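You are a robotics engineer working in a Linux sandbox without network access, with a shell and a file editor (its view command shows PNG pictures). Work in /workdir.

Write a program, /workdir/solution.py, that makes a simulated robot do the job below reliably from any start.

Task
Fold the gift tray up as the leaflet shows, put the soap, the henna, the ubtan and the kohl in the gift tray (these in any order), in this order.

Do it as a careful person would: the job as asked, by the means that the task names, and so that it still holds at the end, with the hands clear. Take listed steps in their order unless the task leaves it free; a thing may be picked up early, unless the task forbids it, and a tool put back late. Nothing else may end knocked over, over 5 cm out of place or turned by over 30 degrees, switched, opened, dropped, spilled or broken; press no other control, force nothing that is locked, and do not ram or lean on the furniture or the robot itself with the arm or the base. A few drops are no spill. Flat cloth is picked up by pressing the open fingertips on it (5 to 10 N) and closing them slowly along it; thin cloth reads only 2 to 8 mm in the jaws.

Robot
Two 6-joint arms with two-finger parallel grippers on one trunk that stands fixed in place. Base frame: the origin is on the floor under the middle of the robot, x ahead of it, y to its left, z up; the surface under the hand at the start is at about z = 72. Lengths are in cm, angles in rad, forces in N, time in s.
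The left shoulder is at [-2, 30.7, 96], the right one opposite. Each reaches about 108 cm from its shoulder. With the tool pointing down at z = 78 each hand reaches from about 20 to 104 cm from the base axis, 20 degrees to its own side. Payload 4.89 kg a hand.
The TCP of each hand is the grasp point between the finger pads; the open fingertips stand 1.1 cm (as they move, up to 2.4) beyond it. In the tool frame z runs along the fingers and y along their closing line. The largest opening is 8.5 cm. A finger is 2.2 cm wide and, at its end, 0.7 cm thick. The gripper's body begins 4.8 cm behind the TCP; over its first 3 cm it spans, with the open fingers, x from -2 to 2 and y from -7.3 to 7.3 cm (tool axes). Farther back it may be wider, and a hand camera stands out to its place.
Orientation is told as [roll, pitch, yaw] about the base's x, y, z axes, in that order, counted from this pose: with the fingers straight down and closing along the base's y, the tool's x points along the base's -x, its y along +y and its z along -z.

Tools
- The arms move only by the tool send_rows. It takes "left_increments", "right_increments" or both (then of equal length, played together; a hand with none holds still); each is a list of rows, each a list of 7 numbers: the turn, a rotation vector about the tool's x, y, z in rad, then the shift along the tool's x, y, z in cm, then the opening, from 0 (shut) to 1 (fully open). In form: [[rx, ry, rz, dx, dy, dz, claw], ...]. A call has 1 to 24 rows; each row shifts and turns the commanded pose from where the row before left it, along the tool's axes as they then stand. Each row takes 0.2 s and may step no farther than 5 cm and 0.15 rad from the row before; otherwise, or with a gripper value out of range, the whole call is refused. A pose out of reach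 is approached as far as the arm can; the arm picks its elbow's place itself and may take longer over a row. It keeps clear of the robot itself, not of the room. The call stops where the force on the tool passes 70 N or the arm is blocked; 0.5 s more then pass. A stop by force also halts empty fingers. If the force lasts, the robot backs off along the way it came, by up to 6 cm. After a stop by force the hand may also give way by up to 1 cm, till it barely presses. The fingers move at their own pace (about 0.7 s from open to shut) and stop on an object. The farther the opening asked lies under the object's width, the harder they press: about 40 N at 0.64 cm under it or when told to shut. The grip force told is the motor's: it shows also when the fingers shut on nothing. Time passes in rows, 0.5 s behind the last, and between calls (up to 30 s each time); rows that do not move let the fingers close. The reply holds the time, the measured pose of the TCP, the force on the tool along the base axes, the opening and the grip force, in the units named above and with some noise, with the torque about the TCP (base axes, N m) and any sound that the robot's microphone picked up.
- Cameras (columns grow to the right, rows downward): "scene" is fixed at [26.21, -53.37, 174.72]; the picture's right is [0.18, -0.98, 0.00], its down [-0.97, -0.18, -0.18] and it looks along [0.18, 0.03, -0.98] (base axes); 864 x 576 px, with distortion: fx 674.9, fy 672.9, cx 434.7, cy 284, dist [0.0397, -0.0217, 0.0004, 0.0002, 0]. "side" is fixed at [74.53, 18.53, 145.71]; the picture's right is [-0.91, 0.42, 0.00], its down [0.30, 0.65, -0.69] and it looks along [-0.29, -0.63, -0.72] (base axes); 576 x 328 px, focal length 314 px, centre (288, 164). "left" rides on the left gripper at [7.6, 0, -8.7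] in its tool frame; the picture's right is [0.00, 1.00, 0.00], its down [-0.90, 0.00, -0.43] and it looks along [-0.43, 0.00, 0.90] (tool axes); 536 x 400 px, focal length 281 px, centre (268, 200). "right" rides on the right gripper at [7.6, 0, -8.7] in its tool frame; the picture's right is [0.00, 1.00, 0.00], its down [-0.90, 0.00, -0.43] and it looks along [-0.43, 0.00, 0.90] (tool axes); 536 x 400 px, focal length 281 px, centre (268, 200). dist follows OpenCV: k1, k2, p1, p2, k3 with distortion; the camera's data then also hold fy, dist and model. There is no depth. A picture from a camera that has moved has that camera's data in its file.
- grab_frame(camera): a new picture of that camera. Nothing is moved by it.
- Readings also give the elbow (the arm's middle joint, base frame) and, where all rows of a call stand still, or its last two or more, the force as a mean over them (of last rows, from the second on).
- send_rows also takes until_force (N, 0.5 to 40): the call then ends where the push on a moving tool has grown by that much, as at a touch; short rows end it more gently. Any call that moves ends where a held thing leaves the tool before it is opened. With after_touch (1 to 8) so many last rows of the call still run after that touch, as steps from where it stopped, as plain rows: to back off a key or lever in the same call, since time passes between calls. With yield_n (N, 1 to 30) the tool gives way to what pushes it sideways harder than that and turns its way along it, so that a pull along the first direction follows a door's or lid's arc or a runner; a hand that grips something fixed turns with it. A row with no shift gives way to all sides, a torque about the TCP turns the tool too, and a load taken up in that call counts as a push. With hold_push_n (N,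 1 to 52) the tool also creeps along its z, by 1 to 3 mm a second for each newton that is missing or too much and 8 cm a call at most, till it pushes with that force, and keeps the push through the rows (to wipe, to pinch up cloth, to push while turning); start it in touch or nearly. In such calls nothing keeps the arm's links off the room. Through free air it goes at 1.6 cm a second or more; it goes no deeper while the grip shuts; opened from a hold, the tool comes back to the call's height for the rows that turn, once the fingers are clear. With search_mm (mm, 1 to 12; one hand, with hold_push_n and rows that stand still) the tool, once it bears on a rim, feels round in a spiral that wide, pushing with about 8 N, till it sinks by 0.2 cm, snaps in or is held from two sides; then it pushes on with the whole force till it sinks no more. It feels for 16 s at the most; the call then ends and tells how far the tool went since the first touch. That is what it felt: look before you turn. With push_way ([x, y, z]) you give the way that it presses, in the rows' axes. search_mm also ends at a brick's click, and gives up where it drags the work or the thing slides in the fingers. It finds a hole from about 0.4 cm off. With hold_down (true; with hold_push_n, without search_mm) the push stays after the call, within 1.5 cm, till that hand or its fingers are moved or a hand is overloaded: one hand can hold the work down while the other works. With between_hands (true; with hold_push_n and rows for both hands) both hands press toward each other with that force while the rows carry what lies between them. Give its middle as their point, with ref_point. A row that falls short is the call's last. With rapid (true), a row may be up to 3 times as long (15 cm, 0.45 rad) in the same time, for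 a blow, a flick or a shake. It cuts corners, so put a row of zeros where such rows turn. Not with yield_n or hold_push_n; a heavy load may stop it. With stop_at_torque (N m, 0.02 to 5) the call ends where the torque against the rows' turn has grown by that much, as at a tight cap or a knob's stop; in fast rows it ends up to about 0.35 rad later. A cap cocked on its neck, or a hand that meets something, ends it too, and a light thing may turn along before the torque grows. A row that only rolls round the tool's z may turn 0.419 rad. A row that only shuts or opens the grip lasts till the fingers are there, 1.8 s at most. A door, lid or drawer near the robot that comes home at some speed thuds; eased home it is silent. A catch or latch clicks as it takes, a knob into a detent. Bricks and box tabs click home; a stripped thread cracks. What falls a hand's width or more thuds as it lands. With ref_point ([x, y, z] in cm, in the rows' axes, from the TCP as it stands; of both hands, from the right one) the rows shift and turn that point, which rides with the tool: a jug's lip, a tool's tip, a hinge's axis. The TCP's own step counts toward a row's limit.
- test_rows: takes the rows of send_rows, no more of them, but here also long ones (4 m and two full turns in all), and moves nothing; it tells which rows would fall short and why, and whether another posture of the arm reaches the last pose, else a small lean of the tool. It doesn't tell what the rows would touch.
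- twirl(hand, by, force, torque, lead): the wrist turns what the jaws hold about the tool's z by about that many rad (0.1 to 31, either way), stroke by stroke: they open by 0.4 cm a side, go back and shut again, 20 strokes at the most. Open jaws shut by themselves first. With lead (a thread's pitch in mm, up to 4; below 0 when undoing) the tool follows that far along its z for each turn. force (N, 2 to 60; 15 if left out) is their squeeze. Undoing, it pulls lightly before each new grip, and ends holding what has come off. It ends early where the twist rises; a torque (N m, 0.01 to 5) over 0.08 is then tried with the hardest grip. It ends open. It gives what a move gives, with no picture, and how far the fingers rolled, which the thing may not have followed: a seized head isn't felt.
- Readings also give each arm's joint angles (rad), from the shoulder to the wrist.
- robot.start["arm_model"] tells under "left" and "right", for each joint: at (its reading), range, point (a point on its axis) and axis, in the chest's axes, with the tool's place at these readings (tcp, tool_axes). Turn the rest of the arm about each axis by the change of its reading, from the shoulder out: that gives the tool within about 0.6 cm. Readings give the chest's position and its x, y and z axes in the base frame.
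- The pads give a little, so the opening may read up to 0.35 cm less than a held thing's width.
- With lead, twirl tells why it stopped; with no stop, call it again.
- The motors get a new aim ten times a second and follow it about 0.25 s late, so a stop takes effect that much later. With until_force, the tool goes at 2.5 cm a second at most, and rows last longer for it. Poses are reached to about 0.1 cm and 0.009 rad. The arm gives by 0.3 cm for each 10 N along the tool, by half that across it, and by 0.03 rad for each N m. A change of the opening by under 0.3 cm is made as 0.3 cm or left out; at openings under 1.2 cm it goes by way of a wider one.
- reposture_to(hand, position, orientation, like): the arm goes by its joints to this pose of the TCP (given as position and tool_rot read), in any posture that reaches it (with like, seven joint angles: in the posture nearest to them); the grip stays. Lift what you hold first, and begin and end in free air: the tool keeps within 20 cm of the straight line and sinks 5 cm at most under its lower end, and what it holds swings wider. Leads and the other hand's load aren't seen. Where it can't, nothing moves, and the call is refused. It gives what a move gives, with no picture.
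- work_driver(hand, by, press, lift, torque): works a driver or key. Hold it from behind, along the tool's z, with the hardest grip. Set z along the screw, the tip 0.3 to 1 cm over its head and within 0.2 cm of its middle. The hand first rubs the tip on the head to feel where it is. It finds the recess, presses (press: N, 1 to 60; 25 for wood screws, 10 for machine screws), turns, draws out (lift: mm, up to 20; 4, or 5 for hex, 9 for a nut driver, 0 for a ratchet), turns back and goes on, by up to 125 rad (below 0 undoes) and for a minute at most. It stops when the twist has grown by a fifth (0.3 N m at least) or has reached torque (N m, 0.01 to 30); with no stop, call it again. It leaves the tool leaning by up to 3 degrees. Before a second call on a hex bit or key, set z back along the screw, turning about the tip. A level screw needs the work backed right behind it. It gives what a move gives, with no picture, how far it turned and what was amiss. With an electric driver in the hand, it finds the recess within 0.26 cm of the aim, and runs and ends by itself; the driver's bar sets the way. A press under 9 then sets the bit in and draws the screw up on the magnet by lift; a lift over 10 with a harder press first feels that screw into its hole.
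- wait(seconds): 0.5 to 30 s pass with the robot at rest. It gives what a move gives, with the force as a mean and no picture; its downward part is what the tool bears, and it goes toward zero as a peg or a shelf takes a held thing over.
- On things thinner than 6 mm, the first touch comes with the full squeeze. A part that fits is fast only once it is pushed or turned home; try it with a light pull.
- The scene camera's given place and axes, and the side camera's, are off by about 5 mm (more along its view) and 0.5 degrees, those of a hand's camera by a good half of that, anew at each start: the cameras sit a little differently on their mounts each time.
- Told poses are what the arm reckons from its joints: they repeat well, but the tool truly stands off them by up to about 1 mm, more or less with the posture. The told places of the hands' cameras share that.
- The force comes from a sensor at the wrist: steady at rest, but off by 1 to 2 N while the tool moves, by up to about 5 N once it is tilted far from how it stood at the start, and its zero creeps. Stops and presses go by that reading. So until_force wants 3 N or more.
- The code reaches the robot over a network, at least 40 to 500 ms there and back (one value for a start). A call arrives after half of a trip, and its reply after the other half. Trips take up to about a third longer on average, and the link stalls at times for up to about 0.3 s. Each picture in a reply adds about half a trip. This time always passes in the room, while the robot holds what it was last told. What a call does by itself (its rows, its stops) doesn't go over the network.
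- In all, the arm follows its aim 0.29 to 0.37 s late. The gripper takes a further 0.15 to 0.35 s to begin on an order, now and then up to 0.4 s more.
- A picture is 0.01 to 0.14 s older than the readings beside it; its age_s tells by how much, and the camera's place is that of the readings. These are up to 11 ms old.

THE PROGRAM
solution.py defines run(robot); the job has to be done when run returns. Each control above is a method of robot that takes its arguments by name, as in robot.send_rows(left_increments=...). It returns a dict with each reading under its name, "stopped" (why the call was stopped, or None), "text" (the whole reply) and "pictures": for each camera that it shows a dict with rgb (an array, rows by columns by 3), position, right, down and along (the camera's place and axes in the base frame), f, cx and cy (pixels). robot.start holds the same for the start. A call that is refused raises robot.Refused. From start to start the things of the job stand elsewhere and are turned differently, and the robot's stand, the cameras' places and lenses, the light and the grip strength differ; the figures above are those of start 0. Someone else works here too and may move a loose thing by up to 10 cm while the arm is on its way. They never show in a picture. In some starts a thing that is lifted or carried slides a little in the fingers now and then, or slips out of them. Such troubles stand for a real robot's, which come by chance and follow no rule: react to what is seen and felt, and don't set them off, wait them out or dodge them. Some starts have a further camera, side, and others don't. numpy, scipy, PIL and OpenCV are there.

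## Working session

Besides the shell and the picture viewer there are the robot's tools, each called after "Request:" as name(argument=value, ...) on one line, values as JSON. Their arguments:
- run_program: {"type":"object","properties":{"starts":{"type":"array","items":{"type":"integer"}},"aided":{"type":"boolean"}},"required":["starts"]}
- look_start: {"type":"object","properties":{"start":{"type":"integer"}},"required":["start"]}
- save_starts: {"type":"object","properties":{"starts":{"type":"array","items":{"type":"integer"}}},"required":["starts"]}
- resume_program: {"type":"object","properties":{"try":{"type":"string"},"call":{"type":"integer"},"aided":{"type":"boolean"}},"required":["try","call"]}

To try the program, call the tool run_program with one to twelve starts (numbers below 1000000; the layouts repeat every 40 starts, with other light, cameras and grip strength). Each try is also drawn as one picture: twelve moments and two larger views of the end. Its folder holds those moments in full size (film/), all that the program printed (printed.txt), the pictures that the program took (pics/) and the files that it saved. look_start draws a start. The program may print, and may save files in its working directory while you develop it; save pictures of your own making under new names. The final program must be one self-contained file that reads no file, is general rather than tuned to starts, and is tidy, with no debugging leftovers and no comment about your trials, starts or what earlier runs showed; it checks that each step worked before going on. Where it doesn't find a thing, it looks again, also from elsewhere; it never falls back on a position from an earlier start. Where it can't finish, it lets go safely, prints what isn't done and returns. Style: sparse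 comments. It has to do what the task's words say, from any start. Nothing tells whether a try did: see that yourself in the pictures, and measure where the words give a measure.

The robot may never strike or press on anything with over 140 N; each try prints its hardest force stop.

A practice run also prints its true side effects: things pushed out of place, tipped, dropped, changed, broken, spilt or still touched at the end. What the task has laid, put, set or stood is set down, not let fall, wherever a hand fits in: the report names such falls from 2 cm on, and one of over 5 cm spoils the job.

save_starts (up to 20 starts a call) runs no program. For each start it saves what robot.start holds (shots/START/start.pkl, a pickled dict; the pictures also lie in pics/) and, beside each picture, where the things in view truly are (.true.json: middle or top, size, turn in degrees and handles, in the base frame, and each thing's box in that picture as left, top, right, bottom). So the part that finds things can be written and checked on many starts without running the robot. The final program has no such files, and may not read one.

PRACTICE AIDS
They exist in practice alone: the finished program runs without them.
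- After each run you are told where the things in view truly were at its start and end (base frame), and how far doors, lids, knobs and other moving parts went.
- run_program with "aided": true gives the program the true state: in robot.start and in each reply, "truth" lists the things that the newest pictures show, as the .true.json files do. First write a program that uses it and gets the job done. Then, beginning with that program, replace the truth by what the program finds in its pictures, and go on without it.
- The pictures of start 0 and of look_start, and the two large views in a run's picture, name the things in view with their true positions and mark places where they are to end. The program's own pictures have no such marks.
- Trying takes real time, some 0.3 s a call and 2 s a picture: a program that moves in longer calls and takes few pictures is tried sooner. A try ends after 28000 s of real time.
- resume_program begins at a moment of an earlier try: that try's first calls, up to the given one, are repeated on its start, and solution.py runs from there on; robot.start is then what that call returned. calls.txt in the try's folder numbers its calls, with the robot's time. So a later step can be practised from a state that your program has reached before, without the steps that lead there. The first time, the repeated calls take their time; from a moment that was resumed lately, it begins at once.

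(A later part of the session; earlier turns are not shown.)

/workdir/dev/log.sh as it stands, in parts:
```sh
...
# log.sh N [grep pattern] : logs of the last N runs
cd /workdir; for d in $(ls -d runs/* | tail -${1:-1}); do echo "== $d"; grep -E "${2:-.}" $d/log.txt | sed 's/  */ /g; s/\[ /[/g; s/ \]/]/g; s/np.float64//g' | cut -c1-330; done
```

Request:
run_program(starts=[45,51,57,42,44,46,47,48,49,50,52,53], aided=true)

```text
start 45: the program ran to its end; ended at 522 s after 236 calls; force stops 0; side effects: none; picture: runs/045_start45/film.png
truly, at the start (base frame, cm): gift tray middle [53.2, -48.0, 72.1], turned -65.0 degrees; soap middle [55.6, -18.6, 73.3], turned 147.0 degrees; gift tray inside top [53.5, -47.9, 72.3], turned -65.0 degrees; henna middle [60.5, -84.2, 73.1], turned 126.0 degrees; ubtan middle [51.0, -3.5, 73.5], turned -175.0 degrees; kohl middle [52.1, -90.8, 73.1], turned -64.0 degrees; gift tray right front ear middle [50.1, -64.3, 72.1], turned to 0.0 degrees (shut 90.0, open 0.0); gift tray left inner wall middle [44.3, -29.1, 72.1], turned to 0.0 degrees (shut 90.0, open 0.0); gift tray left back ear middle [56.2, -31.7, 72.1], turned to 0.0 degrees (shut 90.0, open 0.0); gift tray left wall top middle [45.8, -32.2, 72.1], turned to 0.0 degrees (shut 90.0, open 0.0)
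truly, at the end (base frame, cm): gift tray middle [52.5, -39.8, 72.1], turned -64.0 degrees; soap middle [66.6, 1.2, 73.3], turned -173.0 degrees; gift tray inside top [52.8, -39.6, 72.3], turned -64.0 degrees; henna middle [60.5, -84.2, 73.1], turned 126.0 degrees; ubtan middle [51.0, -3.5, 73.5], turned -175.0 degrees; kohl middle [52.1, -90.8, 73.1], turned -64.0 degrees; gift tray front wall middle [46.0, -42.9, 75.3], turned to 81.1 degrees (shut 90.0, open 0.0); gift tray right front ear middle [53.4, -51.4, 75.6], turned to 83.0 degrees (shut 90.0, open 0.0); gift tray back wall middle [58.9, -36.7, 75.3], turned to 80.4 degrees (shut 90.0, open 0.0); gift tray right back ear middle [61.0, -47.8, 75.6], turned to 83.2 degrees (shut 90.0, open 0.0); gift tray right outer wall middle [58.5, -52.4, 72.2], turned to 0.0 degrees (shut 90.0, open 0.0); gift tray left front ear middle [39.9, -30.9, 75.1], turned to -7.2 degrees (shut 90.0, open 0.0); gift tray left back ear middle [53.3, -24.5, 75.1], turned to -4.8 degrees (shut 90.0, open 0.0); gift tray right wall top middle [60.0, -55.6, 72.2], turned to -0.0 degrees (shut 90.0, open 0.0); gift tray left outer wall middle [46.4, -27.2, 72.2], turned to 0.0 degrees (shut 90.0, open 0.0); gift tray left wall top middle [44.9, -24.0, 72.2], turned to -0.0 degrees (shut 90.0, open 0.0)
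truly, parts that move: gift tray right front ear turns from 90 (shut) to 0 (open) degrees: 0 at the start, -19.2 to 140.8 on the way, 83 at the end; gift tray left inner wall turns from 90 (shut) to 0 (open) degrees: 0 at the start, 0 to 0 on the way, -0 at the end; gift tray left back ear turns from 90 (shut) to 0 (open) degrees: 0 at the start, -16.7 to 0 on the way, -4.8 at the end; gift tray left wall top turns from 90 (shut) to 0 (open) degrees: 0 at the start, 0 to 0 on the way, -0 at the end; gift tray back wall turns from 90 (shut) to 0 (open) degrees: 0 at the start, 0 to 142.4 on the way, 80.4 at the end; gift tray front wall turns from 90 (shut) to 0 (open) degrees: 0 at the start, 0 to 143.3 on the way, 81.1 at the end; gift tray right outer wall turns from 90 (shut) to 0 (open) degrees: 0 at the start, 0 to 0 on the way, 0 at the end; gift tray left outer wall turns from 90 (shut) to 0 (open) degrees: 0 at the start, 0 to 0 on the way, 0 at the end

start 51: the program ran to its end; ended at 96 s after 49 calls; force stops 0; side effects: none; picture: runs/045_start51/film.png
truly, at the start (base frame, cm): gift tray middle [41.1, -56.8, 72.1], turned -84.0 degrees; soap middle [42.7, -14.9, 73.3], turned 158.0 degrees; gift tray inside top [41.5, -56.8, 72.3], turned -84.0 degrees; henna middle [33.8, -86.4, 73.1], turned -158.0 degrees; ubtan middle [49.1, -23.9, 73.5], turned -48.0 degrees; kohl middle [65.2, -77.4, 73.1], turned -46.0 degrees; gift tray right front ear middle [32.9, -71.3, 72.1], turned to 0.0 degrees (shut 90.0, open 0.0); gift tray front wall middle [31.3, -57.9, 72.1], turned to 0.0 degrees (shut 90.0, open 0.0); gift tray right inner wall middle [43.3, -77.6, 72.1], turned to 0.0 degrees (shut 90.0, open 0.0); gift tray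 right wall top middle [42.9, -74.2, 72.1], turned to 0.0 degrees (shut 90.0, open 0.0); gift tray right outer wall middle [42.6, -70.7, 72.1], turned to 0.0 degrees (shut 90.0, open 0.0); gift tray left inner wall middle [38.8, -36.0, 72.1], turned to 0.0 degrees (shut 90.0, open 0.0); gift tray left wall top middle [39.2, -39.4, 72.1], turned to 0.0 degrees (shut 90.0, open 0.0); gift tray left back ear middle [49.2, -42.4, 72.1], turned to 0.0 degrees (shut 90.0, open 0.0); gift tray left outer wall middle [39.5, -42.9, 72.1], turned to 0.0 degrees (shut 90.0, open 0.0); leaflet middle [67.9, -43.4, 85.3], turned -92.0 degrees
truly, at the end (base frame, cm): gift tray middle [41.1, -56.8, 72.1], turned -84.0 degrees; soap middle [41.2, -6.5, 73.3], turned 177.0 degrees; gift tray inside top [41.5, -56.8, 72.3], turned -84.0 degrees; henna middle [33.8, -86.4, 73.1], turned -158.0 degrees; ubtan middle [69.4, -4.1, 73.5], turned -56.0 degrees; kohl middle [65.2, -77.4, 73.1], turned -46.0 degrees; gift tray left inner wall middle [38.8, -36.0, 72.1], turned to 0.0 degrees (shut 90.0, open 0.0); gift tray right outer wall middle [42.6, -70.7, 72.1], turned to 0.0 degrees (shut 90.0, open 0.0); gift tray right front ear middle [32.9, -71.3, 72.1], turned to 0.0 degrees (shut 90.0, open 0.0); gift tray right wall top middle [42.9, -74.2, 72.1], turned to 0.0 degrees (shut 90.0, open 0.0); gift tray right inner wall middle [43.3, -77.6, 72.1], turned to 0.0 degrees (shut 90.0, open 0.0); gift tray right back ear middle [52.1, -69.2, 72.1], turned to 0.0 degrees (shut 90.0, open 0.0); gift tray left wall top middle [39.2, -39.4, 72.1], turned to 0.0 degrees (shut 90.0, open 0.0); gift tray front wall middle [31.3, -57.9, 72.1], turned to 0.0 degrees (shut 90.0, open 0.0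); gift tray back wall middle [50.8, -55.8, 72.1], turned to 0.0 degrees (shut 90.0, open 0.0); gift tray left outer wall middle [39.5, -42.9, 72.1], turned to 0.0 degrees (shut 90.0, open 0.0)
truly, parts that move: gift tray right front ear turns from 90 (shut) to 0 (open) degrees: 0 at the start, 0 to 0 on the way, 0 at the end; gift tray front wall turns from 90 (shut) to 0 (open) degrees: 0 at the start, 0 to 0 on the way, 0 at the end; gift tray right inner wall turns from 90 (shut) to 0 (open) degrees: 0 at the start, 0 to 0 on the way, 0 at the end; gift tray right wall top turns from 90 (shut) to 0 (open) degrees: 0 at the start, 0 to 0 on the way, 0 at the end; gift tray right outer wall turns from 90 (shut) to 0 (open) degrees: 0 at the start, 0 to 0 on the way, 0 at the end; gift tray left inner wall turns from 90 (shut) to 0 (open) degrees: 0 at the start, 0 to 0 on the way, 0 at the end; gift tray left wall top turns from 90 (shut) to 0 (open) degrees: 0 at the start, 0 to 0 on the way, 0 at the end; gift tray left back ear turns from 90 (shut) to 0 (open) degrees: 0 at the start, 0 to 0 on the way, 0 at the end

start 57: the program ran to its end; ended at 379 s after 164 calls; force stops 0; side effects: none; picture: runs/045_start57/film.png
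truly, at the start (base frame, cm): gift tray middle [49.6, -32.9, 72.1], turned 133.0 degrees; soap middle [41.1, -3.0, 73.3], turned -27.0 degrees; gift tray inside top [49.3, -33.1, 72.3], turned 133.0 degrees; henna middle [43.0, -57.0, 73.1], turned 162.0 degrees; ubtan middle [57.8, -2.1, 73.5], turned -173.0 degrees; kohl middle [61.0, -77.2, 73.1], turned -38.0 degrees; gift tray right front ear middle [47.4, -16.4, 72.1], turned to 0.0 degrees (shut 90.0, open 0.0); gift tray front wall middle [56.7, -26.1, 72.1], turned to 0.0 degrees (shut 90.0, open 0.0); leaflet middle [80.9, -28.5, 85.3], turned -79.0 degrees; gift tray right outer wall middle [40.0, -22.7, 72.1], turned to 0.0 degrees (shut 90.0, open 0.0); gift tray right wall top middle [37.6, -20.1, 72.1], turned to 0.0 degrees (shut 90.0, open 0.0); gift tray right inner wall middle [35.2, -17.6, 72.1], turned to 0.0 degrees (shut 90.0, open 0.0)
truly, at the end (base frame, cm): gift tray middle [49.6, -32.8, 72.1], turned 133.0 degrees; soap middle [41.1, -3.0, 73.3], turned -27.0 degrees; gift tray inside top [49.3, -33.1, 72.3], turned 133.0 degrees; henna middle [43.0, -57.0, 73.1], turned 162.0 degrees; ubtan middle [57.8, -2.1, 73.5], turned -173.0 degrees; kohl middle [61.0, -77.2, 73.1], turned -38.0 degrees; gift tray front wall middle [54.7, -28.0, 75.3], turned to 83.3 degrees (shut 90.0, open 0.0); gift tray back wall middle [44.5, -37.6, 75.3], turned to 83.4 degrees (shut 90.0, open 0.0); gift tray left outer wall middle [59.2, -43.1, 72.2], turned to 0.0 degrees (shut 90.0, open 0.0); gift tray left front ear middle [64.0, -37.9, 75.1], turned to -0.8 degrees (shut 90.0, open 0.0); gift tray left back ear middle [53.7, -47.5, 75.1], turned to -0.8 degrees (shut 90.0, open 0.0); gift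 tray left wall top middle [61.5, -45.6, 72.2], turned to -0.0 degrees (shut 90.0, open 0.0); gift tray right outer wall middle [40.1, -22.6, 72.2], turned to 0.0 degrees (shut 90.0, open 0.0); gift tray left inner wall middle [63.9, -48.1, 72.2], turned to -0.0 degrees (shut 90.0, open 0.0); gift tray right front ear middle [45.6, -18.2, 75.1], turned to -0.8 degrees (shut 90.0, open 0.0); gift tray right back ear middle [35.3, -27.8, 75.1], turned to -0.8 degrees (shut 90.0, open 0.0)
truly, parts that move: gift tray right front ear turns from 90 (shut) to 0 (open) degrees: 0 at the start, -12.8 to 0 on the way, -0.8 at the end; gift tray front wall turns from 90 (shut) to 0 (open) degrees: 0 at the start, 0 to 141 on the way, 83.3 at the end; gift tray right outer wall turns from 90 (shut) to 0 (open) degrees: 0 at the start, 0 to 0 on the way, 0 at the end; gift tray right wall top turns from 90 (shut) to 0 (open) degrees: 0 at the start, 0 to 0 on the way, -0 at the end; gift tray right inner wall turns from 90 (shut) to 0 (open) degrees: 0 at the start, 0 to 0 on the way, -0 at the end; gift tray back wall turns from 90 (shut) to 0 (open) degrees: 0 at the start, 0 to 141.3 on the way, 83.4 at the end; gift tray left outer wall turns from 90 (shut) to 0 (open) degrees: 0 at the start, 0 to 0 on the way, 0 at the end; gift tray left front ear turns from 90 (shut) to 0 (open) degrees: 0 at the start, -12.8 to 0 on the way, -0.8 at the end

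start 42: the program ran to its end; ended at 843 s after 340 calls; force stops 0; side effects: none; picture: runs/045_start42/film.png
truly, at the start (base frame, cm): gift tray middle [40.0, -43.5, 72.1], turned 86.0 degrees; soap middle [37.7, -10.1, 73.3], turned 8.0 degrees; gift tray inside top [39.6, -43.5, 72.3], turned 86.0 degrees; henna middle [59.3, -69.0, 73.1], turned -66.0 degrees; ubtan middle [47.2, -1.8, 73.5], turned 17.0 degrees; kohl middle [68.5, -79.8, 73.1], turned 134.0 degrees; gift tray left front ear middle [48.7, -57.6, 72.1], turned to 0.0 degrees (shut 90.0, open 0.0); gift tray right inner wall middle [41.4, -22.6, 72.1], turned to 0.0 degrees (shut 90.0, open 0.0); gift tray left outer wall middle [39.1, -57.5, 72.1], turned to 0.0 degrees (shut 90.0, open 0.0); gift tray left wall top middle [38.8, -61.0, 72.1], turned to 0.0 degrees (shut 90.0, open 0.0); gift tray left inner wall middle [38.6, -64.4, 72.1], turned to 0.0 degrees (shut 90.0, open 0.0); gift tray front wall middle [49.8, -44.2, 72.1], turned to 0.0 degrees (shut 90.0, open 0.0); gift tray right wall top middle [41.2, -26.1, 72.1], turned to 0.0 degrees (shut 90.0, open 0.0); gift tray left back ear middle [29.4, -56.3, 72.1], turned to 0.0 degrees (shut 90.0, open 0.0); leaflet middle [66.8, -36.7, 85.3], turned -85.0 degrees; gift tray right outer wall middle [40.9, -29.5, 72.1], turned to 0.0 degrees (shut 90.0, open 0.0)
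truly, at the end (base frame, cm): gift tray middle [42.0, -4.9, 72.1], turned 80.0 degrees; soap middle [42.9, 0.0, 73.6], turned 53.0 degrees; gift tray inside top [41.6, -4.8, 72.3], turned 80.0 degrees; henna middle [41.4, -9.7, 73.4], turned 46.0 degrees; ubtan middle [38.3, -4.9, 73.8], turned 60.0 degrees; kohl middle [45.9, -5.3, 73.4], turned 158.0 degrees; gift tray front wall middle [48.6, -6.0, 75.3], turned to 89.3 degrees (shut 90.0, open 0.0); gift tray left wall top middle [40.2, -15.3, 78.4], turned to 90.8 degrees (shut 90.0, open 0.0); gift tray right wall top middle [43.8, 5.5, 78.4], turned to 94.3 degrees (shut 90.0, open 0.0); gift tray back wall middle [35.4, -3.8, 75.3], turned to 89.4 degrees (shut 90.0, open 0.0); gift tray left inner wall middle [40.3, -14.9, 75.3], turned to 88.6 degrees (shut 90.0, open 0.0); gift tray right inner wall middle [43.7, 5.1, 75.3], turned to 85.0 degrees (shut 90.0, open 0.0); gift tray left outer wall middle [40.2, -15.6, 75.3], turned to 89.6 degrees (shut 90.0, open 0.0); gift tray right outer wall middle [43.9, 5.8, 75.3], turned to 89.6 degrees (shut 90.0, open 0.0); gift tray left back ear middle [36.6, -14.6, 75.2], turned to 89.6 degrees (shut 90.0, open 0.0); gift tray right back ear middle [40.2, 6.1, 75.2], turned to 89.6 degrees (shut 90.0, open 0.0)
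truly, parts that move: gift tray left front ear turns from 90 (shut) to 0 (open) degrees: 0 at the start, -13 to 140.2 on the way, 89.6 at the end; gift tray right inner wall turns from 90 (shut) to 0 (open) degrees: 0 at the start, 0 to 109.1 on the way, 85 at the end; gift tray left outer wall turns from 90 (shut) to 0 (open) degrees: 0 at the start, 0 to 90.6 on the way, 89.6 at the end; gift tray left wall top turns from 90 (shut) to 0 (open) degrees: 0 at the start, 0 to 91.7 on the way, 90.8 at the end; gift tray left inner wall turns from 90 (shut) to 0 (open) degrees: 0 at the start, 0 to 111.3 on the way, 88.6 at the end; gift tray front wall turns from 90 (shut) to 0 (open) degrees: 0 at the start, 0 to 141.1 on the way, 89.3 at the end; gift tray right wall top turns from 90 (shut) to 0 (open) degrees: 0 at the start, 0 to 99.3 on the way, 94.3 at the end; gift tray left back ear turns from 90 (shut) to 0 (open) degrees: 0 at the start, -19.6 to 143.6 on the way, 89.6 at the end
solution.py:497: RuntimeWarning: Mean of empty slice.
  if odd[outline].mean() > 0.6 and (odd & (names == name))[outline].mean() > 0.35:
  ret = ret.dtype.type(ret / rcount)

start 44: the program ran to its end; ended at 1276 s after 608 calls; force stops 0; side effects: none; picture: runs/045_start44/film.png
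truly, at the start (base frame, cm): gift tray middle [41.1, -45.7, 72.1], turned -85.0 degrees; soap middle [39.9, -17.2, 73.3], turned -77.0 degrees; gift tray inside top [41.5, -45.6, 72.3], turned -85.0 degrees; henna middle [54.6, -68.1, 73.1], turned -3.0 degrees; ubtan middle [61.1, -11.6, 73.5], turned 151.0 degrees; kohl middle [22.3, -76.8, 73.1], turned -5.0 degrees; gift tray right inner wall middle [42.8, -66.5, 72.1], turned to 0.0 degrees (shut 90.0, open 0.0); gift tray right front ear middle [32.5, -59.9, 72.1], turned to 0.0 degrees (shut 90.0, open 0.0); gift tray right wall top middle [42.5, -63.1, 72.1], turned to 0.0 degrees (shut 90.0, open 0.0); gift tray right outer wall middle [42.2, -59.6, 72.1], turned to 0.0 degrees (shut 90.0, open 0.0); gift tray right back ear middle [51.8, -58.3, 72.1], turned to 0.0 degrees (shut 90.0, open 0.0); gift tray front wall middle [31.3, -46.5, 72.1], turned to 0.0 degrees (shut 90.0, open 0.0); gift tray left inner wall middle [39.4, -24.8, 72.1], turned to 0.0 degrees (shut 90.0, open 0.0); gift tray left back ear middle [49.6, -31.4, 72.1], turned to 0.0 degrees (shut 90.0, open 0.0); gift tray left wall top middle [39.6, -28.2, 72.1], turned to 0.0 degrees (shut 90.0, open 0.0); leaflet middle [67.0, -40.4, 85.3], turned -97.0 degrees
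truly, at the end (base frame, cm): gift tray middle [45.0, -9.5, 72.1], turned -86.0 degrees; soap middle [44.7, -4.3, 73.6], turned 68.0 degrees; gift tray inside top [45.4, -9.4, 72.3], turned -86.0 degrees; henna middle [45.4, -14.4, 73.4], turned 61.0 degrees; ubtan middle [41.5, -10.3, 73.8], turned -130.0 degrees; kohl middle [48.9, -8.8, 73.4], turned 94.0 degrees
truly, parts that move: gift tray right inner wall turns from 90 (shut) to 0 (open) degrees: 0 at the start, 0 to 110 on the way, 86.1 at the end; gift tray right front ear turns from 90 (shut) to 0 (open) degrees: 0 at the start, -18.7 to 143.4 on the way, 89.6 at the end; gift tray right wall top turns from 90 (shut) to 0 (open) degrees: 0 at the start, 0 to 94.6 on the way, 93.3 at the end; gift tray right outer wall turns from 90 (shut) to 0 (open) degrees: 0 at the start, 0 to 90.4 on the way, 89.6 at the end; gift tray right back ear turns from 90 (shut) to 0 (open) degrees: 0 at the start, -13 to 143.4 on the way, 89.6 at the end; gift tray front wall turns from 90 (shut) to 0 (open) degrees: 0 at the start, 0 to 143.1 on the way, 89.4 at the end; gift tray left inner wall turns from 90 (shut) to 0 (open) degrees: 0 at the start, 0 to 109 on the way, 86.4 at the end; gift tray left back ear turns from 90 (shut) to 0 (open) degrees: 0 at the start, -13 to 140.8 on the way, 89.6 at the end

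start 46: the program ran to its end; ended at 507 s after 217 calls; force stops 0; side effects: none; picture: runs/045_start46/film.png
truly, at the start (base frame, cm): gift tray middle [81.3, -29.3, 72.1], turned -45.0 degrees; soap middle [48.3, 8.2, 73.3], turned -157.0 degrees; gift tray inside top [81.5, -29.0, 72.3], turned -45.0 degrees; henna middle [103.9, -52.1, 73.1], turned 13.0 degrees; ubtan middle [58.1, -0.8, 73.5], turned -88.0 degrees; kohl middle [110.6, -33.7, 73.1], turned 8.0 degrees; gift tray left front ear middle [64.9, -26.6, 72.1], turned to 0.0 degrees (shut 90.0, open 0.0); gift tray front wall middle [74.3, -36.2, 72.1], turned to 0.0 degrees (shut 90.0, open 0.0); gift tray left inner wall middle [66.4, -14.5, 72.1], turned to 0.0 degrees (shut 90.0, open 0.0); gift tray left outer wall middle [71.3, -19.4, 72.1], turned to 0.0 degrees (shut 90.0, open 0.0); gift tray left wall top middle [68.9, -16.9, 72.1], turned to 0.0 degrees (shut 90.0, open 0.0); gift tray right front ear middle [84.0, -45.6, 72.1], turned to 0.0 degrees (shut 90.0, open 0.0)
truly, at the end (base frame, cm): gift tray middle [71.7, -24.2, 72.1], turned -38.0 degrees; soap middle [48.3, 8.2, 73.3], turned -157.0 degrees; gift tray inside top [72.0, -23.9, 72.3], turned -38.0 degrees; henna middle [103.9, -52.1, 73.1], turned 13.0 degrees; ubtan middle [58.1, -0.8, 73.5], turned -88.0 degrees; kohl middle [110.6, -33.7, 73.1], turned 8.0 degrees; gift tray front wall middle [67.3, -29.8, 75.3], turned to 80.1 degrees (shut 90.0, open 0.0); gift tray right front ear middle [77.6, -34.2, 75.6], turned to 83.1 degrees (shut 90.0, open 0.0); gift tray back wall middle [76.2, -18.5, 75.3], turned to 80.2 degrees (shut 90.0, open 0.0); gift tray right back ear middle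 [82.9, -27.6, 75.6], turned to 83.0 degrees (shut 90.0, open 0.0); gift tray right outer wall middle [82.7, -32.8, 72.2], turned to 0.0 degrees (shut 90.0, open 0.0); gift tray left front ear middle [56.6, -21.7, 75.1], turned to -4.8 degrees (shut 90.0, open 0.0); gift tray left back ear middle [65.6, -10.2, 75.1], turned to -0.9 degrees (shut 90.0, open 0.0); gift tray right wall top middle [85.5, -35.0, 72.2], turned to -0.0 degrees (shut 90.0, open 0.0); gift tray left outer wall middle [60.7, -15.5, 72.2], turned to 0.0 degrees (shut 90.0, open 0.0); gift tray left wall top middle [58.0, -13.4, 72.2], turned to -0.0 degrees (shut 90.0, open 0.0)
truly, parts that move: gift tray left front ear turns from 90 (shut) to 0 (open) degrees: 0 at the start, -16.5 to 0 on the way, -4.8 at the end; gift tray front wall turns from 90 (shut) to 0 (open) degrees: 0 at the start, 0 to 142.3 on the way, 80.1 at the end; gift tray left inner wall turns from 90 (shut) to 0 (open) degrees: 0 at the start, 0 to 0 on the way, -0 at the end; gift tray left outer wall turns from 90 (shut) to 0 (open) degrees: 0 at the start, 0 to 0 on the way, 0 at the end; gift tray left wall top turns from 90 (shut) to 0 (open) degrees: 0 at the start, 0 to 0 on the way, -0 at the end; gift tray right front ear turns from 90 (shut) to 0 (open) degrees: 0 at the start, -16.5 to 141.1 on the way, 83.1 at the end; gift tray back wall turns from 90 (shut) to 0 (open) degrees: 0 at the start, 0 to 141.9 on the way, 80.2 at the end; gift tray right outer wall turns from 90 (shut) to 0 (open) degrees: 0 at the start, 0 to 0 on the way, 0 at the end

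start 47: the program ran to its end; ended at 584 s after 209 calls; force stops 0; side effects: none; picture: runs/045_start47/film.png
truly, at the start (base frame, cm): gift tray middle [56.8, -40.6, 72.1], turned -58.0 degrees; soap middle [67.8, -12.1, 73.3], turned -153.0 degrees; gift tray inside top [57.2, -40.4, 72.3], turned -58.0 degrees; henna middle [61.7, -82.8, 73.1], turned 149.0 degrees; ubtan middle [56.3, 0.9, 73.5], turned -58.0 degrees; kohl middle [76.8, -70.0, 73.1], turned -50.0 degrees; gift tray front wall middle [48.5, -45.7, 72.1], turned to 0.0 degrees (shut 90.0, open 0.0); gift tray right front ear middle [55.7, -57.1, 72.1], turned to 0.0 degrees (shut 90.0, open 0.0); gift tray left back ear middle [58.0, -24.0, 72.1], turned to 0.0 degrees (shut 90.0, open 0.0); gift tray right outer wall middle [64.2, -52.5, 72.1], turned to 0.0 degrees (shut 90.0, open 0.0); gift tray left front ear middle [41.5, -34.2, 72.1], turned to 0.0 degrees (shut 90.0, open 0.0); gift tray right wall top middle [66.0, -55.5, 72.1], turned to 0.0 degrees (shut 90.0, open 0.0); gift tray left inner wall middle [45.9, -22.8, 72.1], turned to 0.0 degrees (shut 90.0, open 0.0); gift tray right inner wall middle [67.8, -58.4, 72.1], turned to 0.0 degrees (shut 90.0, open 0.0); gift tray left wall top middle [47.7, -25.7, 72.1], turned to 0.0 degrees (shut 90.0, open 0.0); gift tray left outer wall middle [49.5, -28.7, 72.1], turned to 0.0 degrees (shut 90.0, open 0.0)
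truly, at the end (base frame, cm): gift tray middle [52.7, -36.6, 72.1], turned -57.0 degrees; soap middle [67.8, -12.1, 73.3], turned -153.0 degrees; gift tray inside top [53.1, -36.3, 72.3], turned -57.0 degrees; henna middle [61.7, -82.8, 73.1], turned 149.0 degrees; ubtan middle [56.3, 0.9, 73.5], turned -58.0 degrees; kohl middle [76.8, -70.0, 73.1], turned -50.0 degrees; gift tray front wall middle [46.8, -40.4, 75.3], turned to 81.6 degrees (shut 90.0, open 0.0); gift tray back wall middle [58.7, -32.6, 75.3], turned to 80.8 degrees (shut 90.0, open 0.0); gift tray right front ear middle [55.2, -47.9, 75.6], turned to 82.6 degrees (shut 90.0, open 0.0); gift tray right back ear middle [62.2, -43.3, 75.6], turned to 83.9 degrees (shut 90.0, open 0.0); gift tray right outer wall middle [60.4, -48.3, 72.2], turned to 0.0 degrees (shut 90.0, open 0.0); gift tray left front ear middle [39.2, -29.3, 75.1], turned to -6.5 degrees (shut 90.0, open 0.0); gift tray left back ear middle [51.4, -21.3, 75.1], turned to -0.8 degrees (shut 90.0, open 0.0); gift tray left outer wall middle [45.1, -24.8, 72.2], turned to 0.0 degrees (shut 90.0, open 0.0); gift tray left wall top middle [43.2, -21.9, 72.2], turned to -0.0 degrees (shut 90.0, open 0.0); gift tray right inner wall middle [64.2, -54.1, 72.2], turned to -0.0 degrees (shut 90.0, open 0.0)
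truly, parts that move: gift tray front wall turns from 90 (shut) to 0 (open) degrees: 0 at the start, 0 to 142.9 on the way, 81.6 at the end; gift tray right front ear turns from 90 (shut) to 0 (open) degrees: 0 at the start, -18.1 to 140.6 on the way, 82.6 at the end; gift tray left back ear turns from 90 (shut) to 0 (open) degrees: 0 at the start, -13.9 to 0 on the way, -0.8 at the end; gift tray right outer wall turns from 90 (shut) to 0 (open) degrees: 0 at the start, 0 to 0 on the way, 0 at the end; gift tray left front ear turns from 90 (shut) to 0 (open) degrees: 0 at the start, -18.1 to 0 on the way, -6.5 at the end; gift tray right wall top turns from 90 (shut) to 0 (open) degrees: 0 at the start, 0 to 0 on the way, -0 at the end; gift tray left inner wall turns from 90 (shut) to 0 (open) degrees: 0 at the start, 0 to 0 on the way, -0 at the end; gift tray right inner wall turns from 90 (shut) to 0 (open) degrees: 0 at the start, 0 to 0 on the way, -0 at the end

start 48: the program ran to its end; ended at 1375 s after 721 calls; force stops 0; side effects: none; picture: runs/045_start48/film.png
truly, at the start (base frame, cm): gift tray middle [49.4, -45.7, 72.1], turned 106.0 degrees; soap middle [48.2, -5.8, 73.3], turned 137.0 degrees; gift tray inside top [49.0, -45.8, 72.3], turned 106.0 degrees; henna middle [66.4, -76.8, 73.1], turned -9.0 degrees; ubtan middle [70.6, 3.7, 73.5], turned -29.0 degrees; kohl middle [80.2, -58.8, 73.1], turned 165.0 degrees; gift tray back wall middle [39.9, -48.3, 72.1], turned to 0.0 degrees (shut 90.0, open 0.0); gift tray left back ear middle [43.7, -61.2, 72.1], turned to 0.0 degrees (shut 90.0, open 0.0); gift tray left outer wall middle [53.1, -59.2, 72.1], turned to 0.0 degrees (shut 90.0, open 0.0); gift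 tray left wall top middle [54.1, -62.5, 72.1], turned to 0.0 degrees (shut 90.0, open 0.0); gift tray left inner wall middle [55.0, -65.8, 72.1], turned to 0.0 degrees (shut 90.0, open 0.0); gift tray right back ear middle [36.5, -35.3, 72.1], turned to 0.0 degrees (shut 90.0, open 0.0); gift tray front wall middle [58.8, -43.0, 72.1], turned to 0.0 degrees (shut 90.0, open 0.0); gift tray left front ear middle [62.3, -56.1, 72.1], turned to 0.0 degrees (shut 90.0, open 0.0); gift tray right outer wall middle [45.6, -32.2, 72.1], turned to 0.0 degrees (shut 90.0, open 0.0); leaflet middle [73.9, -28.9, 85.3], turned -69.0 degrees
truly, at the end (base frame, cm): gift tray middle [48.2, -47.0, 72.1], turned 112.0 degrees; soap middle [48.2, -5.8, 73.3], turned 137.0 degrees; gift tray inside top [47.8, -47.1, 72.3], turned 112.0 degrees; henna middle [66.4, -76.8, 73.1], turned -9.0 degrees; ubtan middle [70.6, 3.7, 73.5], turned -29.0 degrees; kohl middle [80.2, -58.8, 73.1], turned 165.0 degrees; gift tray front wall middle [57.3, -43.4, 72.2], turned to 0.0 degrees (shut 90.0, open 0.0); gift tray back wall middle [39.0, -50.6, 72.2], turned to 0.0 degrees (shut 90.0, open 0.0); gift tray right outer wall middle [43.0, -34.0, 72.2], turned to 0.0 degrees (shut 90.0, open 0.0); gift tray left outer wall middle [53.3, -60.0, 72.2], turned to 0.0 degrees (shut 90.0, open 0.0); gift tray right front ear middle [52.2, -30.9, 72.2], turned to 0.0 degrees (shut 90.0, open 0.0); gift tray left front ear middle [62.1, -56.0, 72.2], turned to 0.0 degrees (shut 90.0, open 0.0); gift tray right back ear middle [34.2, -38.0, 72.2], turned to 0.0 degrees (shut 90.0, open 0.0); gift tray left back ear middle [44.1, -63.1, 72.2], turned to 0.0 degrees (shut 90.0, open 0.0); gift tray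 right wall top middle [41.7, -30.7, 72.2], turned to 0.0 degrees (shut 90.0, open 0.0); gift tray left wall top middle [54.6, -63.3, 72.2], turned to -0.0 degrees (shut 90.0, open 0.0)
truly, parts that move: gift tray back wall turns from 90 (shut) to 0 (open) degrees: 0 at the start, 0 to 0 on the way, 0 at the end; gift tray left back ear turns from 90 (shut) to 0 (open) degrees: 0 at the start, 0 to 0 on the way, 0 at the end; gift tray left outer wall turns from 90 (shut) to 0 (open) degrees: 0 at the start, 0 to 0 on the way, 0 at the end; gift tray left wall top turns from 90 (shut) to 0 (open) degrees: 0 at the start, 0 to 0 on the way, -0 at the end; gift tray left inner wall turns from 90 (shut) to 0 (open) degrees: 0 at the start, 0 to 0 on the way, 0 at the end; gift tray right back ear turns from 90 (shut) to 0 (open) degrees: 0 at the start, 0 to 0 on the way, 0 at the end; gift tray front wall turns from 90 (shut) to 0 (open) degrees: 0 at the start, 0 to 0 on the way, 0 at the end; gift tray left front ear turns from 90 (shut) to 0 (open) degrees: 0 at the start, 0 to 0 on the way, 0 at the end

start 49: the program ran to its end; ended at 247 s after 121 calls; force stops 0; side effects: none; picture: runs/045_start49/film.png
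truly, at the start (base frame, cm): gift tray middle [45.4, -47.2, 72.1], turned -83.0 degrees; soap middle [41.4, -5.9, 73.3], turned 7.0 degrees; gift tray inside top [45.8, -47.2, 72.3], turned -83.0 degrees; henna middle [69.3, -84.1, 73.1], turned 95.0 degrees; ubtan middle [68.9, -21.0, 73.5], turned -120.0 degrees; kohl middle [36.2, -89.6, 73.1], turned 167.0 degrees; gift tray right front ear middle [37.5, -61.8, 72.1], turned to 0.0 degrees (shut 90.0, open 0.0); gift tray right inner wall middle [48.0, -68.0, 72.1], turned to 0.0 degrees (shut 90.0, open 0.0); gift tray right wall top middle [47.6, -64.6, 72.1], turned to 0.0 degrees (shut 90.0, open 0.0); gift tray right outer wall middle [47.2, -61.1, 72.1], turned to 0.0 degrees (shut 90.0, open 0.0); gift tray front wall middle [35.7, -48.5, 72.1], turned to 0.0 degrees (shut 90.0, open 0.0); gift tray left inner wall middle [42.8, -26.5, 72.1], turned to 0.0 degrees (shut 90.0, open 0.0); gift tray right back ear middle [56.7, -59.4, 72.1], turned to 0.0 degrees (shut 90.0, open 0.0); gift tray left wall top middle [43.2, -29.9, 72.1], turned to 0.0 degrees (shut 90.0, open 0.0); gift tray left back ear middle [53.3, -32.6, 72.1], turned to 0.0 degrees (shut 90.0, open 0.0)
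truly, at the end (base frame, cm): gift tray middle [43.3, -38.7, 72.1], turned -78.0 degrees; soap middle [41.4, -5.9, 73.3], turned 7.0 degrees; gift tray inside top [43.6, -38.6, 72.3], turned -78.0 degrees; henna middle [69.3, -84.1, 73.1], turned 95.0 degrees; ubtan middle [68.9, -21.0, 73.5], turned -120.0 degrees; kohl middle [36.2, -89.6, 73.1], turned 167.0 degrees; gift tray right outer wall middle [46.3, -52.4, 72.2], turned to 0.0 degrees (shut 90.0, open 0.0); gift tray back wall middle [52.8, -36.6, 72.2], turned to 0.0 degrees (shut 90.0, open 0.0); gift tray right back ear middle [55.6, -49.8, 72.2], turned to 0.0 degrees (shut 90.0, open 0.0); gift tray front wall middle [33.7, -40.8, 72.2], turned to 0.0 degrees (shut 90.0, open 0.0); gift tray right wall top middle [47.0, -55.8, 72.2], turned to -0.0 degrees (shut 90.0, open 0.0); gift tray right front ear middle [36.7, -53.9, 72.2], turned to 0.0 degrees (shut 90.0, open 0.0); gift tray left outer wall middle [40.3, -25.0, 72.2], turned to 0.0 degrees (shut 90.0, open 0.0); gift tray right inner wall middle [47.7, -59.1, 72.2], turned to -0.0 degrees (shut 90.0, open 0.0); gift tray left wall top middle [39.5, -21.6, 72.2], turned to -0.0 degrees (shut 90.0, open 0.0); gift tray left front ear middle [30.9, -27.6, 72.2], turned to 0.0 degrees (shut 90.0, open 0.0)
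truly, parts that move: gift tray right front ear turns from 90 (shut) to 0 (open) degrees: 0 at the start, 0 to 0 on the way, 0 at the end; gift tray right inner wall turns from 90 (shut) to 0 (open) degrees: 0 at the start, 0 to 0 on the way, -0 at the end; gift tray right wall top turns from 90 (shut) to 0 (open) degrees: 0 at the start, 0 to 0 on the way, -0 at the end; gift tray right outer wall turns from 90 (shut) to 0 (open) degrees: 0 at the start, 0 to 0 on the way, 0 at the end; gift tray front wall turns from 90 (shut) to 0 (open) degrees: 0 at the start, 0 to 0 on the way, 0 at the end; gift tray left inner wall turns from 90 (shut) to 0 (open) degrees: 0 at the start, 0 to 0 on the way, -0 at the end; gift tray right back ear turns from 90 (shut) to 0 (open) degrees: 0 at the start, 0 to 0 on the way, 0 at the end; gift tray left wall top turns from 90 (shut) to 0 (open) degrees: 0 at the start, 0 to 0 on the way, -0 at the end

start 50: the program ran to its end; ended at 1273 s after 589 calls; force stops 0; side effects: none; picture: runs/045_start50/film.png
truly, at the start (base frame, cm): gift tray middle [44.5, -46.3, 72.1], turned 66.0 degrees; soap middle [41.3, -16.9, 73.3], turned 89.0 degrees; gift tray inside top [44.1, -46.1, 72.3], turned 66.0 degrees; henna middle [33.3, -86.3, 73.1], turned -99.0 degrees; ubtan middle [57.3, -15.3, 73.5], turned -20.0 degrees; kohl middle [47.7, -71.9, 73.1], turned -109.0 degrees; gift tray left inner wall middle [35.9, -65.4, 72.1], turned to 0.0 degrees (shut 90.0, open 0.0); gift tray left wall top middle [37.3, -62.2, 72.1], turned to 0.0 degrees (shut 90.0, open 0.0); gift tray left outer wall middle [38.7, -59.1, 72.1], turned to 0.0 degrees (shut 90.0, open 0.0); gift tray right inner wall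 middle [53.1, -27.2, 72.1], turned to 0.0 degrees (shut 90.0, open 0.0); gift tray left front ear middle [47.8, -62.6, 72.1], turned to 0.0 degrees (shut 90.0, open 0.0); gift tray left back ear middle [30.1, -54.6, 72.1], turned to 0.0 degrees (shut 90.0, open 0.0); gift tray right back ear middle [41.2, -30.0, 72.1], turned to 0.0 degrees (shut 90.0, open 0.0); gift tray right wall top middle [51.7, -30.4, 72.1], turned to 0.0 degrees (shut 90.0, open 0.0); gift tray right outer wall middle [50.3, -33.5, 72.1], turned to 0.0 degrees (shut 90.0, open 0.0); gift tray right front ear middle [58.9, -38.0, 72.1], turned to 0.0 degrees (shut 90.0, open 0.0)
truly, at the end (base frame, cm): gift tray middle [53.0, -19.8, 72.1], turned 81.0 degrees; soap middle [54.1, -14.9, 73.6], turned -125.0 degrees; gift tray inside top [52.6, -19.7, 72.3], turned 81.0 degrees; henna middle [52.3, -24.5, 73.4], turned 48.0 degrees; ubtan middle [49.2, -19.5, 73.8], turned -31.0 degrees; kohl middle [57.2, -19.9, 73.4], turned -58.0 degrees; gift tray front wall middle [59.6, -20.8, 75.3], turned to 89.3 degrees (shut 90.0, open 0.0); gift tray right wall top middle [54.6, -9.4, 78.4], turned to 92.8 degrees (shut 90.0, open 0.0); gift tray left wall top middle [51.4, -30.2, 78.4], turned to 93.5 degrees (shut 90.0, open 0.0); gift tray back wall middle [46.4, -18.8, 75.3], turned to 89.3 degrees (shut 90.0, open 0.0); gift tray right inner wall middle [54.5, -9.8, 75.3], turned to 86.5 degrees (shut 90.0, open 0.0); gift tray left inner wall middle [51.5, -29.8, 75.3], turned to 85.8 degrees (shut 90.0, open 0.0); gift tray right outer wall middle [54.6, -9.1, 75.3], turned to 89.6 degrees (shut 90.0, open 0.0); gift tray left outer wall middle [51.4, -30.5, 75.3], turned to 89.6 degrees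 (shut 90.0, open 0.0); gift tray right back ear middle [50.9, -8.9, 75.2], turned to 89.6 degrees (shut 90.0, open 0.0); gift tray left back ear middle [47.8, -29.6, 75.2], turned to 89.6 degrees (shut 90.0, open 0.0)
truly, parts that move: gift tray left inner wall turns from 90 (shut) to 0 (open) degrees: 0 at the start, 0 to 110.2 on the way, 85.8 at the end; gift tray left wall top turns from 90 (shut) to 0 (open) degrees: 0 at the start, 0 to 94.9 on the way, 93.5 at the end; gift tray left outer wall turns from 90 (shut) to 0 (open) degrees: 0 at the start, 0 to 90.3 on the way, 89.6 at the end; gift tray right inner wall turns from 90 (shut) to 0 (open) degrees: 0 at the start, 0 to 110 on the way, 86.5 at the end; gift tray left front ear turns from 90 (shut) to 0 (open) degrees: 0 at the start, -13.3 to 141.9 on the way, 89.6 at the end; gift tray left back ear turns from 90 (shut) to 0 (open) degrees: 0 at the start, -19.6 to 145 on the way, 89.6 at the end; gift tray right back ear turns from 90 (shut) to 0 (open) degrees: 0 at the start, -19.6 to 142.6 on the way, 89.6 at the end; gift tray right wall top turns from 90 (shut) to 0 (open) degrees: 0 at the start, 0 to 99.1 on the way, 92.8 at the end

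start 52: the program ran to its end; ended at 1109 s after 494 calls; force stops 0; side effects: none; picture: runs/045_start52/film.png
truly, at the start (base frame, cm): gift tray middle [39.2, -50.2, 72.1], turned 65.0 degrees; soap middle [45.5, -12.7, 73.3], turned -60.0 degrees; gift tray inside top [38.8, -50.1, 72.3], turned 65.0 degrees; henna middle [49.7, -77.1, 73.1], turned 42.0 degrees; ubtan middle [58.0, -26.3, 73.5], turned -154.0 degrees; kohl middle [28.1, -79.4, 73.1], turned -81.0 degrees; gift tray left inner wall middle [30.4, -69.2, 72.1], turned to 0.0 degrees (shut 90.0, open 0.0); gift tray left wall top middle [31.9, -66.1, 72.1], turned to 0.0 degrees (shut 90.0, open 0.0); gift tray left back ear middle [24.8, -58.4, 72.1], turned to 0.0 degrees (shut 90.0, open 0.0); gift tray left outer wall middle [33.3, -62.9, 72.1], turned to 0.0 degrees (shut 90.0, open 0.0); gift tray left front ear middle [42.3, -66.5, 72.1], turned to 0.0 degrees (shut 90.0, open 0.0); gift tray right inner wall middle [48.0, -31.3, 72.1], turned to 0.0 degrees (shut 90.0, open 0.0); gift tray right wall top middle [46.6, -34.4, 72.1], turned to 0.0 degrees (shut 90.0, open 0.0)
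truly, at the end (base frame, cm): gift tray middle [51.5, -17.5, 72.1], turned 82.0 degrees; soap middle [52.4, -12.5, 73.6], turned 55.0 degrees; gift tray inside top [51.1, -17.4, 72.3], turned 82.0 degrees; henna middle [51.1, -22.3, 73.4], turned -132.0 degrees; ubtan middle [48.0, -17.3, 73.8], turned -115.0 degrees; kohl middle [55.6, -17.7, 73.4], turned -19.0 degrees; gift tray front wall middle [58.2, -18.4, 75.3], turned to 89.3 degrees (shut 90.0, open 0.0); gift tray left wall top middle [50.1, -27.9, 78.4], turned to 93.6 degrees (shut 90.0, open 0.0); gift tray right wall top middle [53.0, -7.0, 78.4], turned to 93.3 degrees (shut 90.0, open 0.0); gift tray back wall middle [44.9, -16.5, 75.3], turned to 89.3 degrees (shut 90.0, open 0.0); gift tray left inner wall middle [50.2, -27.5, 75.3], turned to 85.7 degrees (shut 90.0, open 0.0); gift tray right inner wall middle [52.9, -7.4, 75.3], turned to 86.0 degrees (shut 90.0, open 0.0); gift tray left outer wall middle [50.1, -28.2, 75.3], turned to 89.6 degrees (shut 90.0, open 0.0); gift tray right outer wall middle [53.0, -6.7, 75.3], turned to 89.6 degrees (shut 90.0, open 0.0); gift tray left back ear middle [46.4, -27.4, 75.2], turned to 89.6 degrees (shut 90.0, open 0.0); gift tray right back ear middle [49.3, -6.5, 75.2], turned to 89.6 degrees (shut 90.0, open 0.0)
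truly, parts that move: gift tray left inner wall turns from 90 (shut) to 0 (open) degrees: 0 at the start, 0 to 111.2 on the way, 85.7 at the end; gift tray left wall top turns from 90 (shut) to 0 (open) degrees: 0 at the start, 0 to 94.9 on the way, 93.6 at the end; gift tray left back ear turns from 90 (shut) to 0 (open) degrees: 0 at the start, -18.9 to 143.7 on the way, 89.6 at the end; gift tray left outer wall turns from 90 (shut) to 0 (open) degrees: 0 at the start, 0 to 90.4 on the way, 89.6 at the end; gift tray left front ear turns from 90 (shut) to 0 (open) degrees: 0 at the start, -13.3 to 141.5 on the way, 89.6 at the end; gift tray right inner wall turns from 90 (shut) to 0 (open) degrees: 0 at the start, 0 to 109.3 on the way, 86 at the end; gift tray right wall top turns from 90 (shut) to 0 (open) degrees: 0 at the start, 0 to 98.3 on the way, 93.3 at the end; gift tray front wall turns from 90 (shut) to 0 (open) degrees: 0 at the start, 0 to 141.3 on the way, 89.3 at the end

start 53: the program ran to its end; ended at 732 s after 322 calls; force stops 0; side effects: none; picture: runs/045_start53/film.png
truly, at the start (base frame, cm): gift tray middle [59.5, -19.4, 72.1], turned -51.0 degrees; soap middle [32.0, 5.9, 73.3], turned -109.0 degrees; gift tray inside top [59.8, -19.1, 72.3], turned -51.0 degrees; henna middle [69.1, -45.8, 73.1], turned -159.0 degrees; ubtan middle [53.8, 25.0, 73.5], turned -159.0 degrees; kohl middle [91.5, -38.4, 73.1], turned 4.0 degrees; gift tray left back ear middle [58.7, -2.8, 72.1], turned to 0.0 degrees (shut 90.0, open 0.0); gift tray back wall middle [67.2, -13.3, 72.1], turned to 0.0 degrees (shut 90.0, open 0.0); gift tray left wall top middle [48.6, -5.7, 72.1], turned to 0.0 degrees (shut 90.0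, open 0.0); gift tray left outer wall middle [50.8, -8.4, 72.1], turned to 0.0 degrees (shut 90.0, open 0.0); gift tray left inner wall middle [46.5, -3.0, 72.1], turned to 0.0 degrees (shut 90.0, open 0.0); leaflet middle [86.2, -11.5, 85.3], turned -57.0 degrees; gift tray front wall middle [51.8, -25.5, 72.1], turned to 0.0 degrees (shut 90.0, open 0.0); gift tray right front ear middle [60.3, -36.0, 72.1], turned to 0.0 degrees (shut 90.0, open 0.0); gift tray left front ear middle [43.5, -14.9, 72.1], turned to 0.0 degrees (shut 90.0, open 0.0); gift tray right outer wall middle [68.2, -30.3, 72.1], turned to 0.0 degrees (shut 90.0, open 0.0)
truly, at the end (base frame, cm): gift tray middle [59.3, -19.5, 72.1], turned -51.0 degrees; soap middle [56.2, -15.6, 73.6], turned -79.0 degrees; gift tray inside top [59.6, -19.3, 72.3], turned -51.0 degrees; henna middle [62.3, -23.1, 73.4], turned -85.0 degrees; ubtan middle [56.7, -22.3, 73.8], turned -126.0 degrees; kohl middle [62.4, -16.8, 73.4], turned -51.0 degrees; gift tray back wall middle [64.5, -15.3, 75.3], turned to 89.3 degrees (shut 90.0, open 0.0); gift tray right wall top middle [65.9, -27.7, 78.5], turned to 87.4 degrees (shut 90.0, open 0.0); gift tray left wall top middle [52.7, -11.3, 78.4], turned to 93.6 degrees (shut 90.0, open 0.0); gift tray front wall middle [54.1, -23.7, 75.3], turned to 89.3 degrees (shut 90.0, open 0.0); gift tray right inner wall middle [65.6, -27.4, 75.4], turned to 92.0 degrees (shut 90.0, open 0.0); gift tray left inner wall middle [53.0, -11.6, 75.3], turned to 85.8 degrees (shut 90.0, open 0.0); gift tray right outer wall middle [66.1, -28.0, 75.3], turned to 89.6 degrees (shut 90.0, open 0.0); gift tray left outer wall middle [52.5, -11.0, 75.3], turned to 89.6 degrees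 (shut 90.0, open 0.0); gift tray right front ear middle [63.0, -30.0, 75.2], turned to 89.6 degrees (shut 90.0, open 0.0); gift tray left front ear middle [49.9, -13.6, 75.2], turned to 89.6 degrees (shut 90.0, open 0.0)
truly, parts that move: gift tray left back ear turns from 90 (shut) to 0 (open) degrees: 0 at the start, -13.1 to 141.7 on the way, 89.6 at the end; gift tray back wall turns from 90 (shut) to 0 (open) degrees: 0 at the start, 0 to 141.1 on the way, 89.3 at the end; gift tray left wall top turns from 90 (shut) to 0 (open) degrees: 0 at the start, 0 to 98.9 on the way, 93.6 at the end; gift tray left outer wall turns from 90 (shut) to 0 (open) degrees: 0 at the start, 0 to 90.4 on the way, 89.6 at the end; gift tray left inner wall turns from 90 (shut) to 0 (open) degrees: 0 at the start, 0 to 108.7 on the way, 85.8 at the end; gift tray front wall turns from 90 (shut) to 0 (open) degrees: 0 at the start, 0 to 142 on the way, 89.3 at the end; gift tray right front ear turns from 90 (shut) to 0 (open) degrees: 0 at the start, -14.8 to 142.3 on the way, 89.6 at the end; gift tray left front ear turns from 90 (shut) to 0 (open) degrees: 0 at the start, -14.8 to 141.4 on the way, 89.6 at the end
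solution.py:497: RuntimeWarning: Mean of empty slice.
  if odd[outline].mean() > 0.6 and (odd & (names == name))[outline].mean() > 0.35:
  ret = ret.dtype.type(ret / rcount)
```

```bash
cd /workdir; for s in 45 46 47 57 49 51; do echo == $s; tail -9 runs/045_start$s/log.txt | sed 's/  */ /g; s/np.float64//g' | cut -c1-200; done
```

```text
== 45
[201 448s] station ('end', 'left') stay ease 0.54 goods huks
[212 475s] track moved 0.3 err [-0.4, 0.0, -1.4]
[212 475s] STOPPED in turn_ear ['turn_ear1355', 'travel882'] there is no free way
[219 486s] station ('end', 'left') stay ease 0.54 goods huks
[230 514s] track moved 0.2 err [-0.3, -0.1, -1.2]
[230 514s] STOPPED in turn_ear ['turn_ear1355', 'travel882'] there is no free way
[232 518s] Trouble: an ear is not turned in
[236 522s] Not done: folding the gift tray, putting the soap in the tray, putting the henna in the tray, putting the ubtan in the tray, putting the kohl in the tray
[236 522s] END
== 46
[165 385s] station ('end', 'left') stay ease 0.63 goods sukh
[176 416s] STOPPED in turn_ear ['turn_ear1355', 'travel882'] there is no free way
[183 428s] station ('end', 'left') stay ease 0.63 goods sukh
[194 458s] STOPPED in turn_ear ['turn_ear1355', 'travel882'] there is no free way
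[201 469s] station ('end', 'left') stay ease 0.63 goods sukh
[211 498s] STOPPED in turn_ear ['turn_ear1355', 'travel882'] there is no free way
[213 502s] Trouble: an ear is not turned in
[217 507s] Not done: folding the gift tray, putting the soap in the tray, putting the henna in the tray, putting the ubtan in the tray, putting the kohl in the tray
[217 507s] END
== 47
[167 474s] STOPPED in turn_ear ['turn_ear1355', 'travel882'] there is no free way
[174 488s] station ('end', 'left') stay ease 0.91 goods kshu
[185 523s] track moved 0.1 err [-0.3, 0.0, -0.0]
[185 523s] STOPPED in turn_ear ['turn_ear1355', 'travel882'] there is no free way
[192 537s] station ('end', 'left') stay ease 0.90 goods kshu
[203 573s] STOPPED in turn_ear ['turn_ear1355', 'travel882'] there is no free way
[205 577s] Trouble: an ear is not turned in
[209 584s] Not done: folding the gift tray, putting the soap in the tray, putting the henna in the tray, putting the ubtan in the tray, putting the kohl in the tray
[209 584s] END
== 57
[117 272s] station ('end', 'left') stay ease 1.00 goods husk
[126 298s] STOPPED in look ['look989', 'travel867'] the pose is out of reach or too tight
[133 309s] station ('end', 'left') stay ease 1.00 goods husk
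[142 336s] STOPPED in look ['look989', 'travel867'] the pose is out of reach or too tight
[149 347s] station ('end', 'left') stay ease 1.00 goods husk
[158 373s] STOPPED in look ['look989', 'travel867'] the pose is out of reach or too tight
[160 375s] Trouble: an ear is not turned in
[164 379s] Not done: folding the gift tray, putting the soap in the tray, putting the henna in the tray, putting the ubtan in the tray, putting the kohl in the tray
[164 379s] END
== 49
[71 138s] station ('walls', 'left') stay ease 0.68 goods husk
[81 166s] STOPPED in prise ['prise1294', 'travel867'] the pose is out of reach or too tight
[88 176s] station ('walls', 'left') stay ease 0.67 goods husk
[98 201s] STOPPED in prise ['prise1294', 'travel867'] the pose is out of reach or too tight
[105 212s] station ('walls', 'left') stay ease 0.68 goods husk
[115 238s] STOPPED in prise ['prise1294', 'travel867'] the pose is out of reach or too tight
[117 241s] Trouble: a long wall does not stand
[121 247s] Not done: folding the gift tray, putting the soap in the tray, putting the henna in the tray, putting the ubtan in the tray, putting the kohl in the tray
[121 247s] END
== 51
[13 12s] station ('walls', 'left') ([4.1, -11.6, 9.5], [-36.0, -10.0, 0.0]) ease 1.00 goods uskh
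[21 38s] picked ubtan right 4.76 17.6
[28 53s] set True [-49.1 34.1 -99.5] 0
[38 76s] picked soap left 4.79 16.8
[38 76s] Trouble: there is no free place for the soap
[47 93s] set True [-49.8 5.8 -99.5] 0
[49 96s] Not done: folding the gift tray, putting the soap in the tray, putting the henna in the tray, putting the ubtan in the tray, putting the kohl in the tray
[49 96s] END
```

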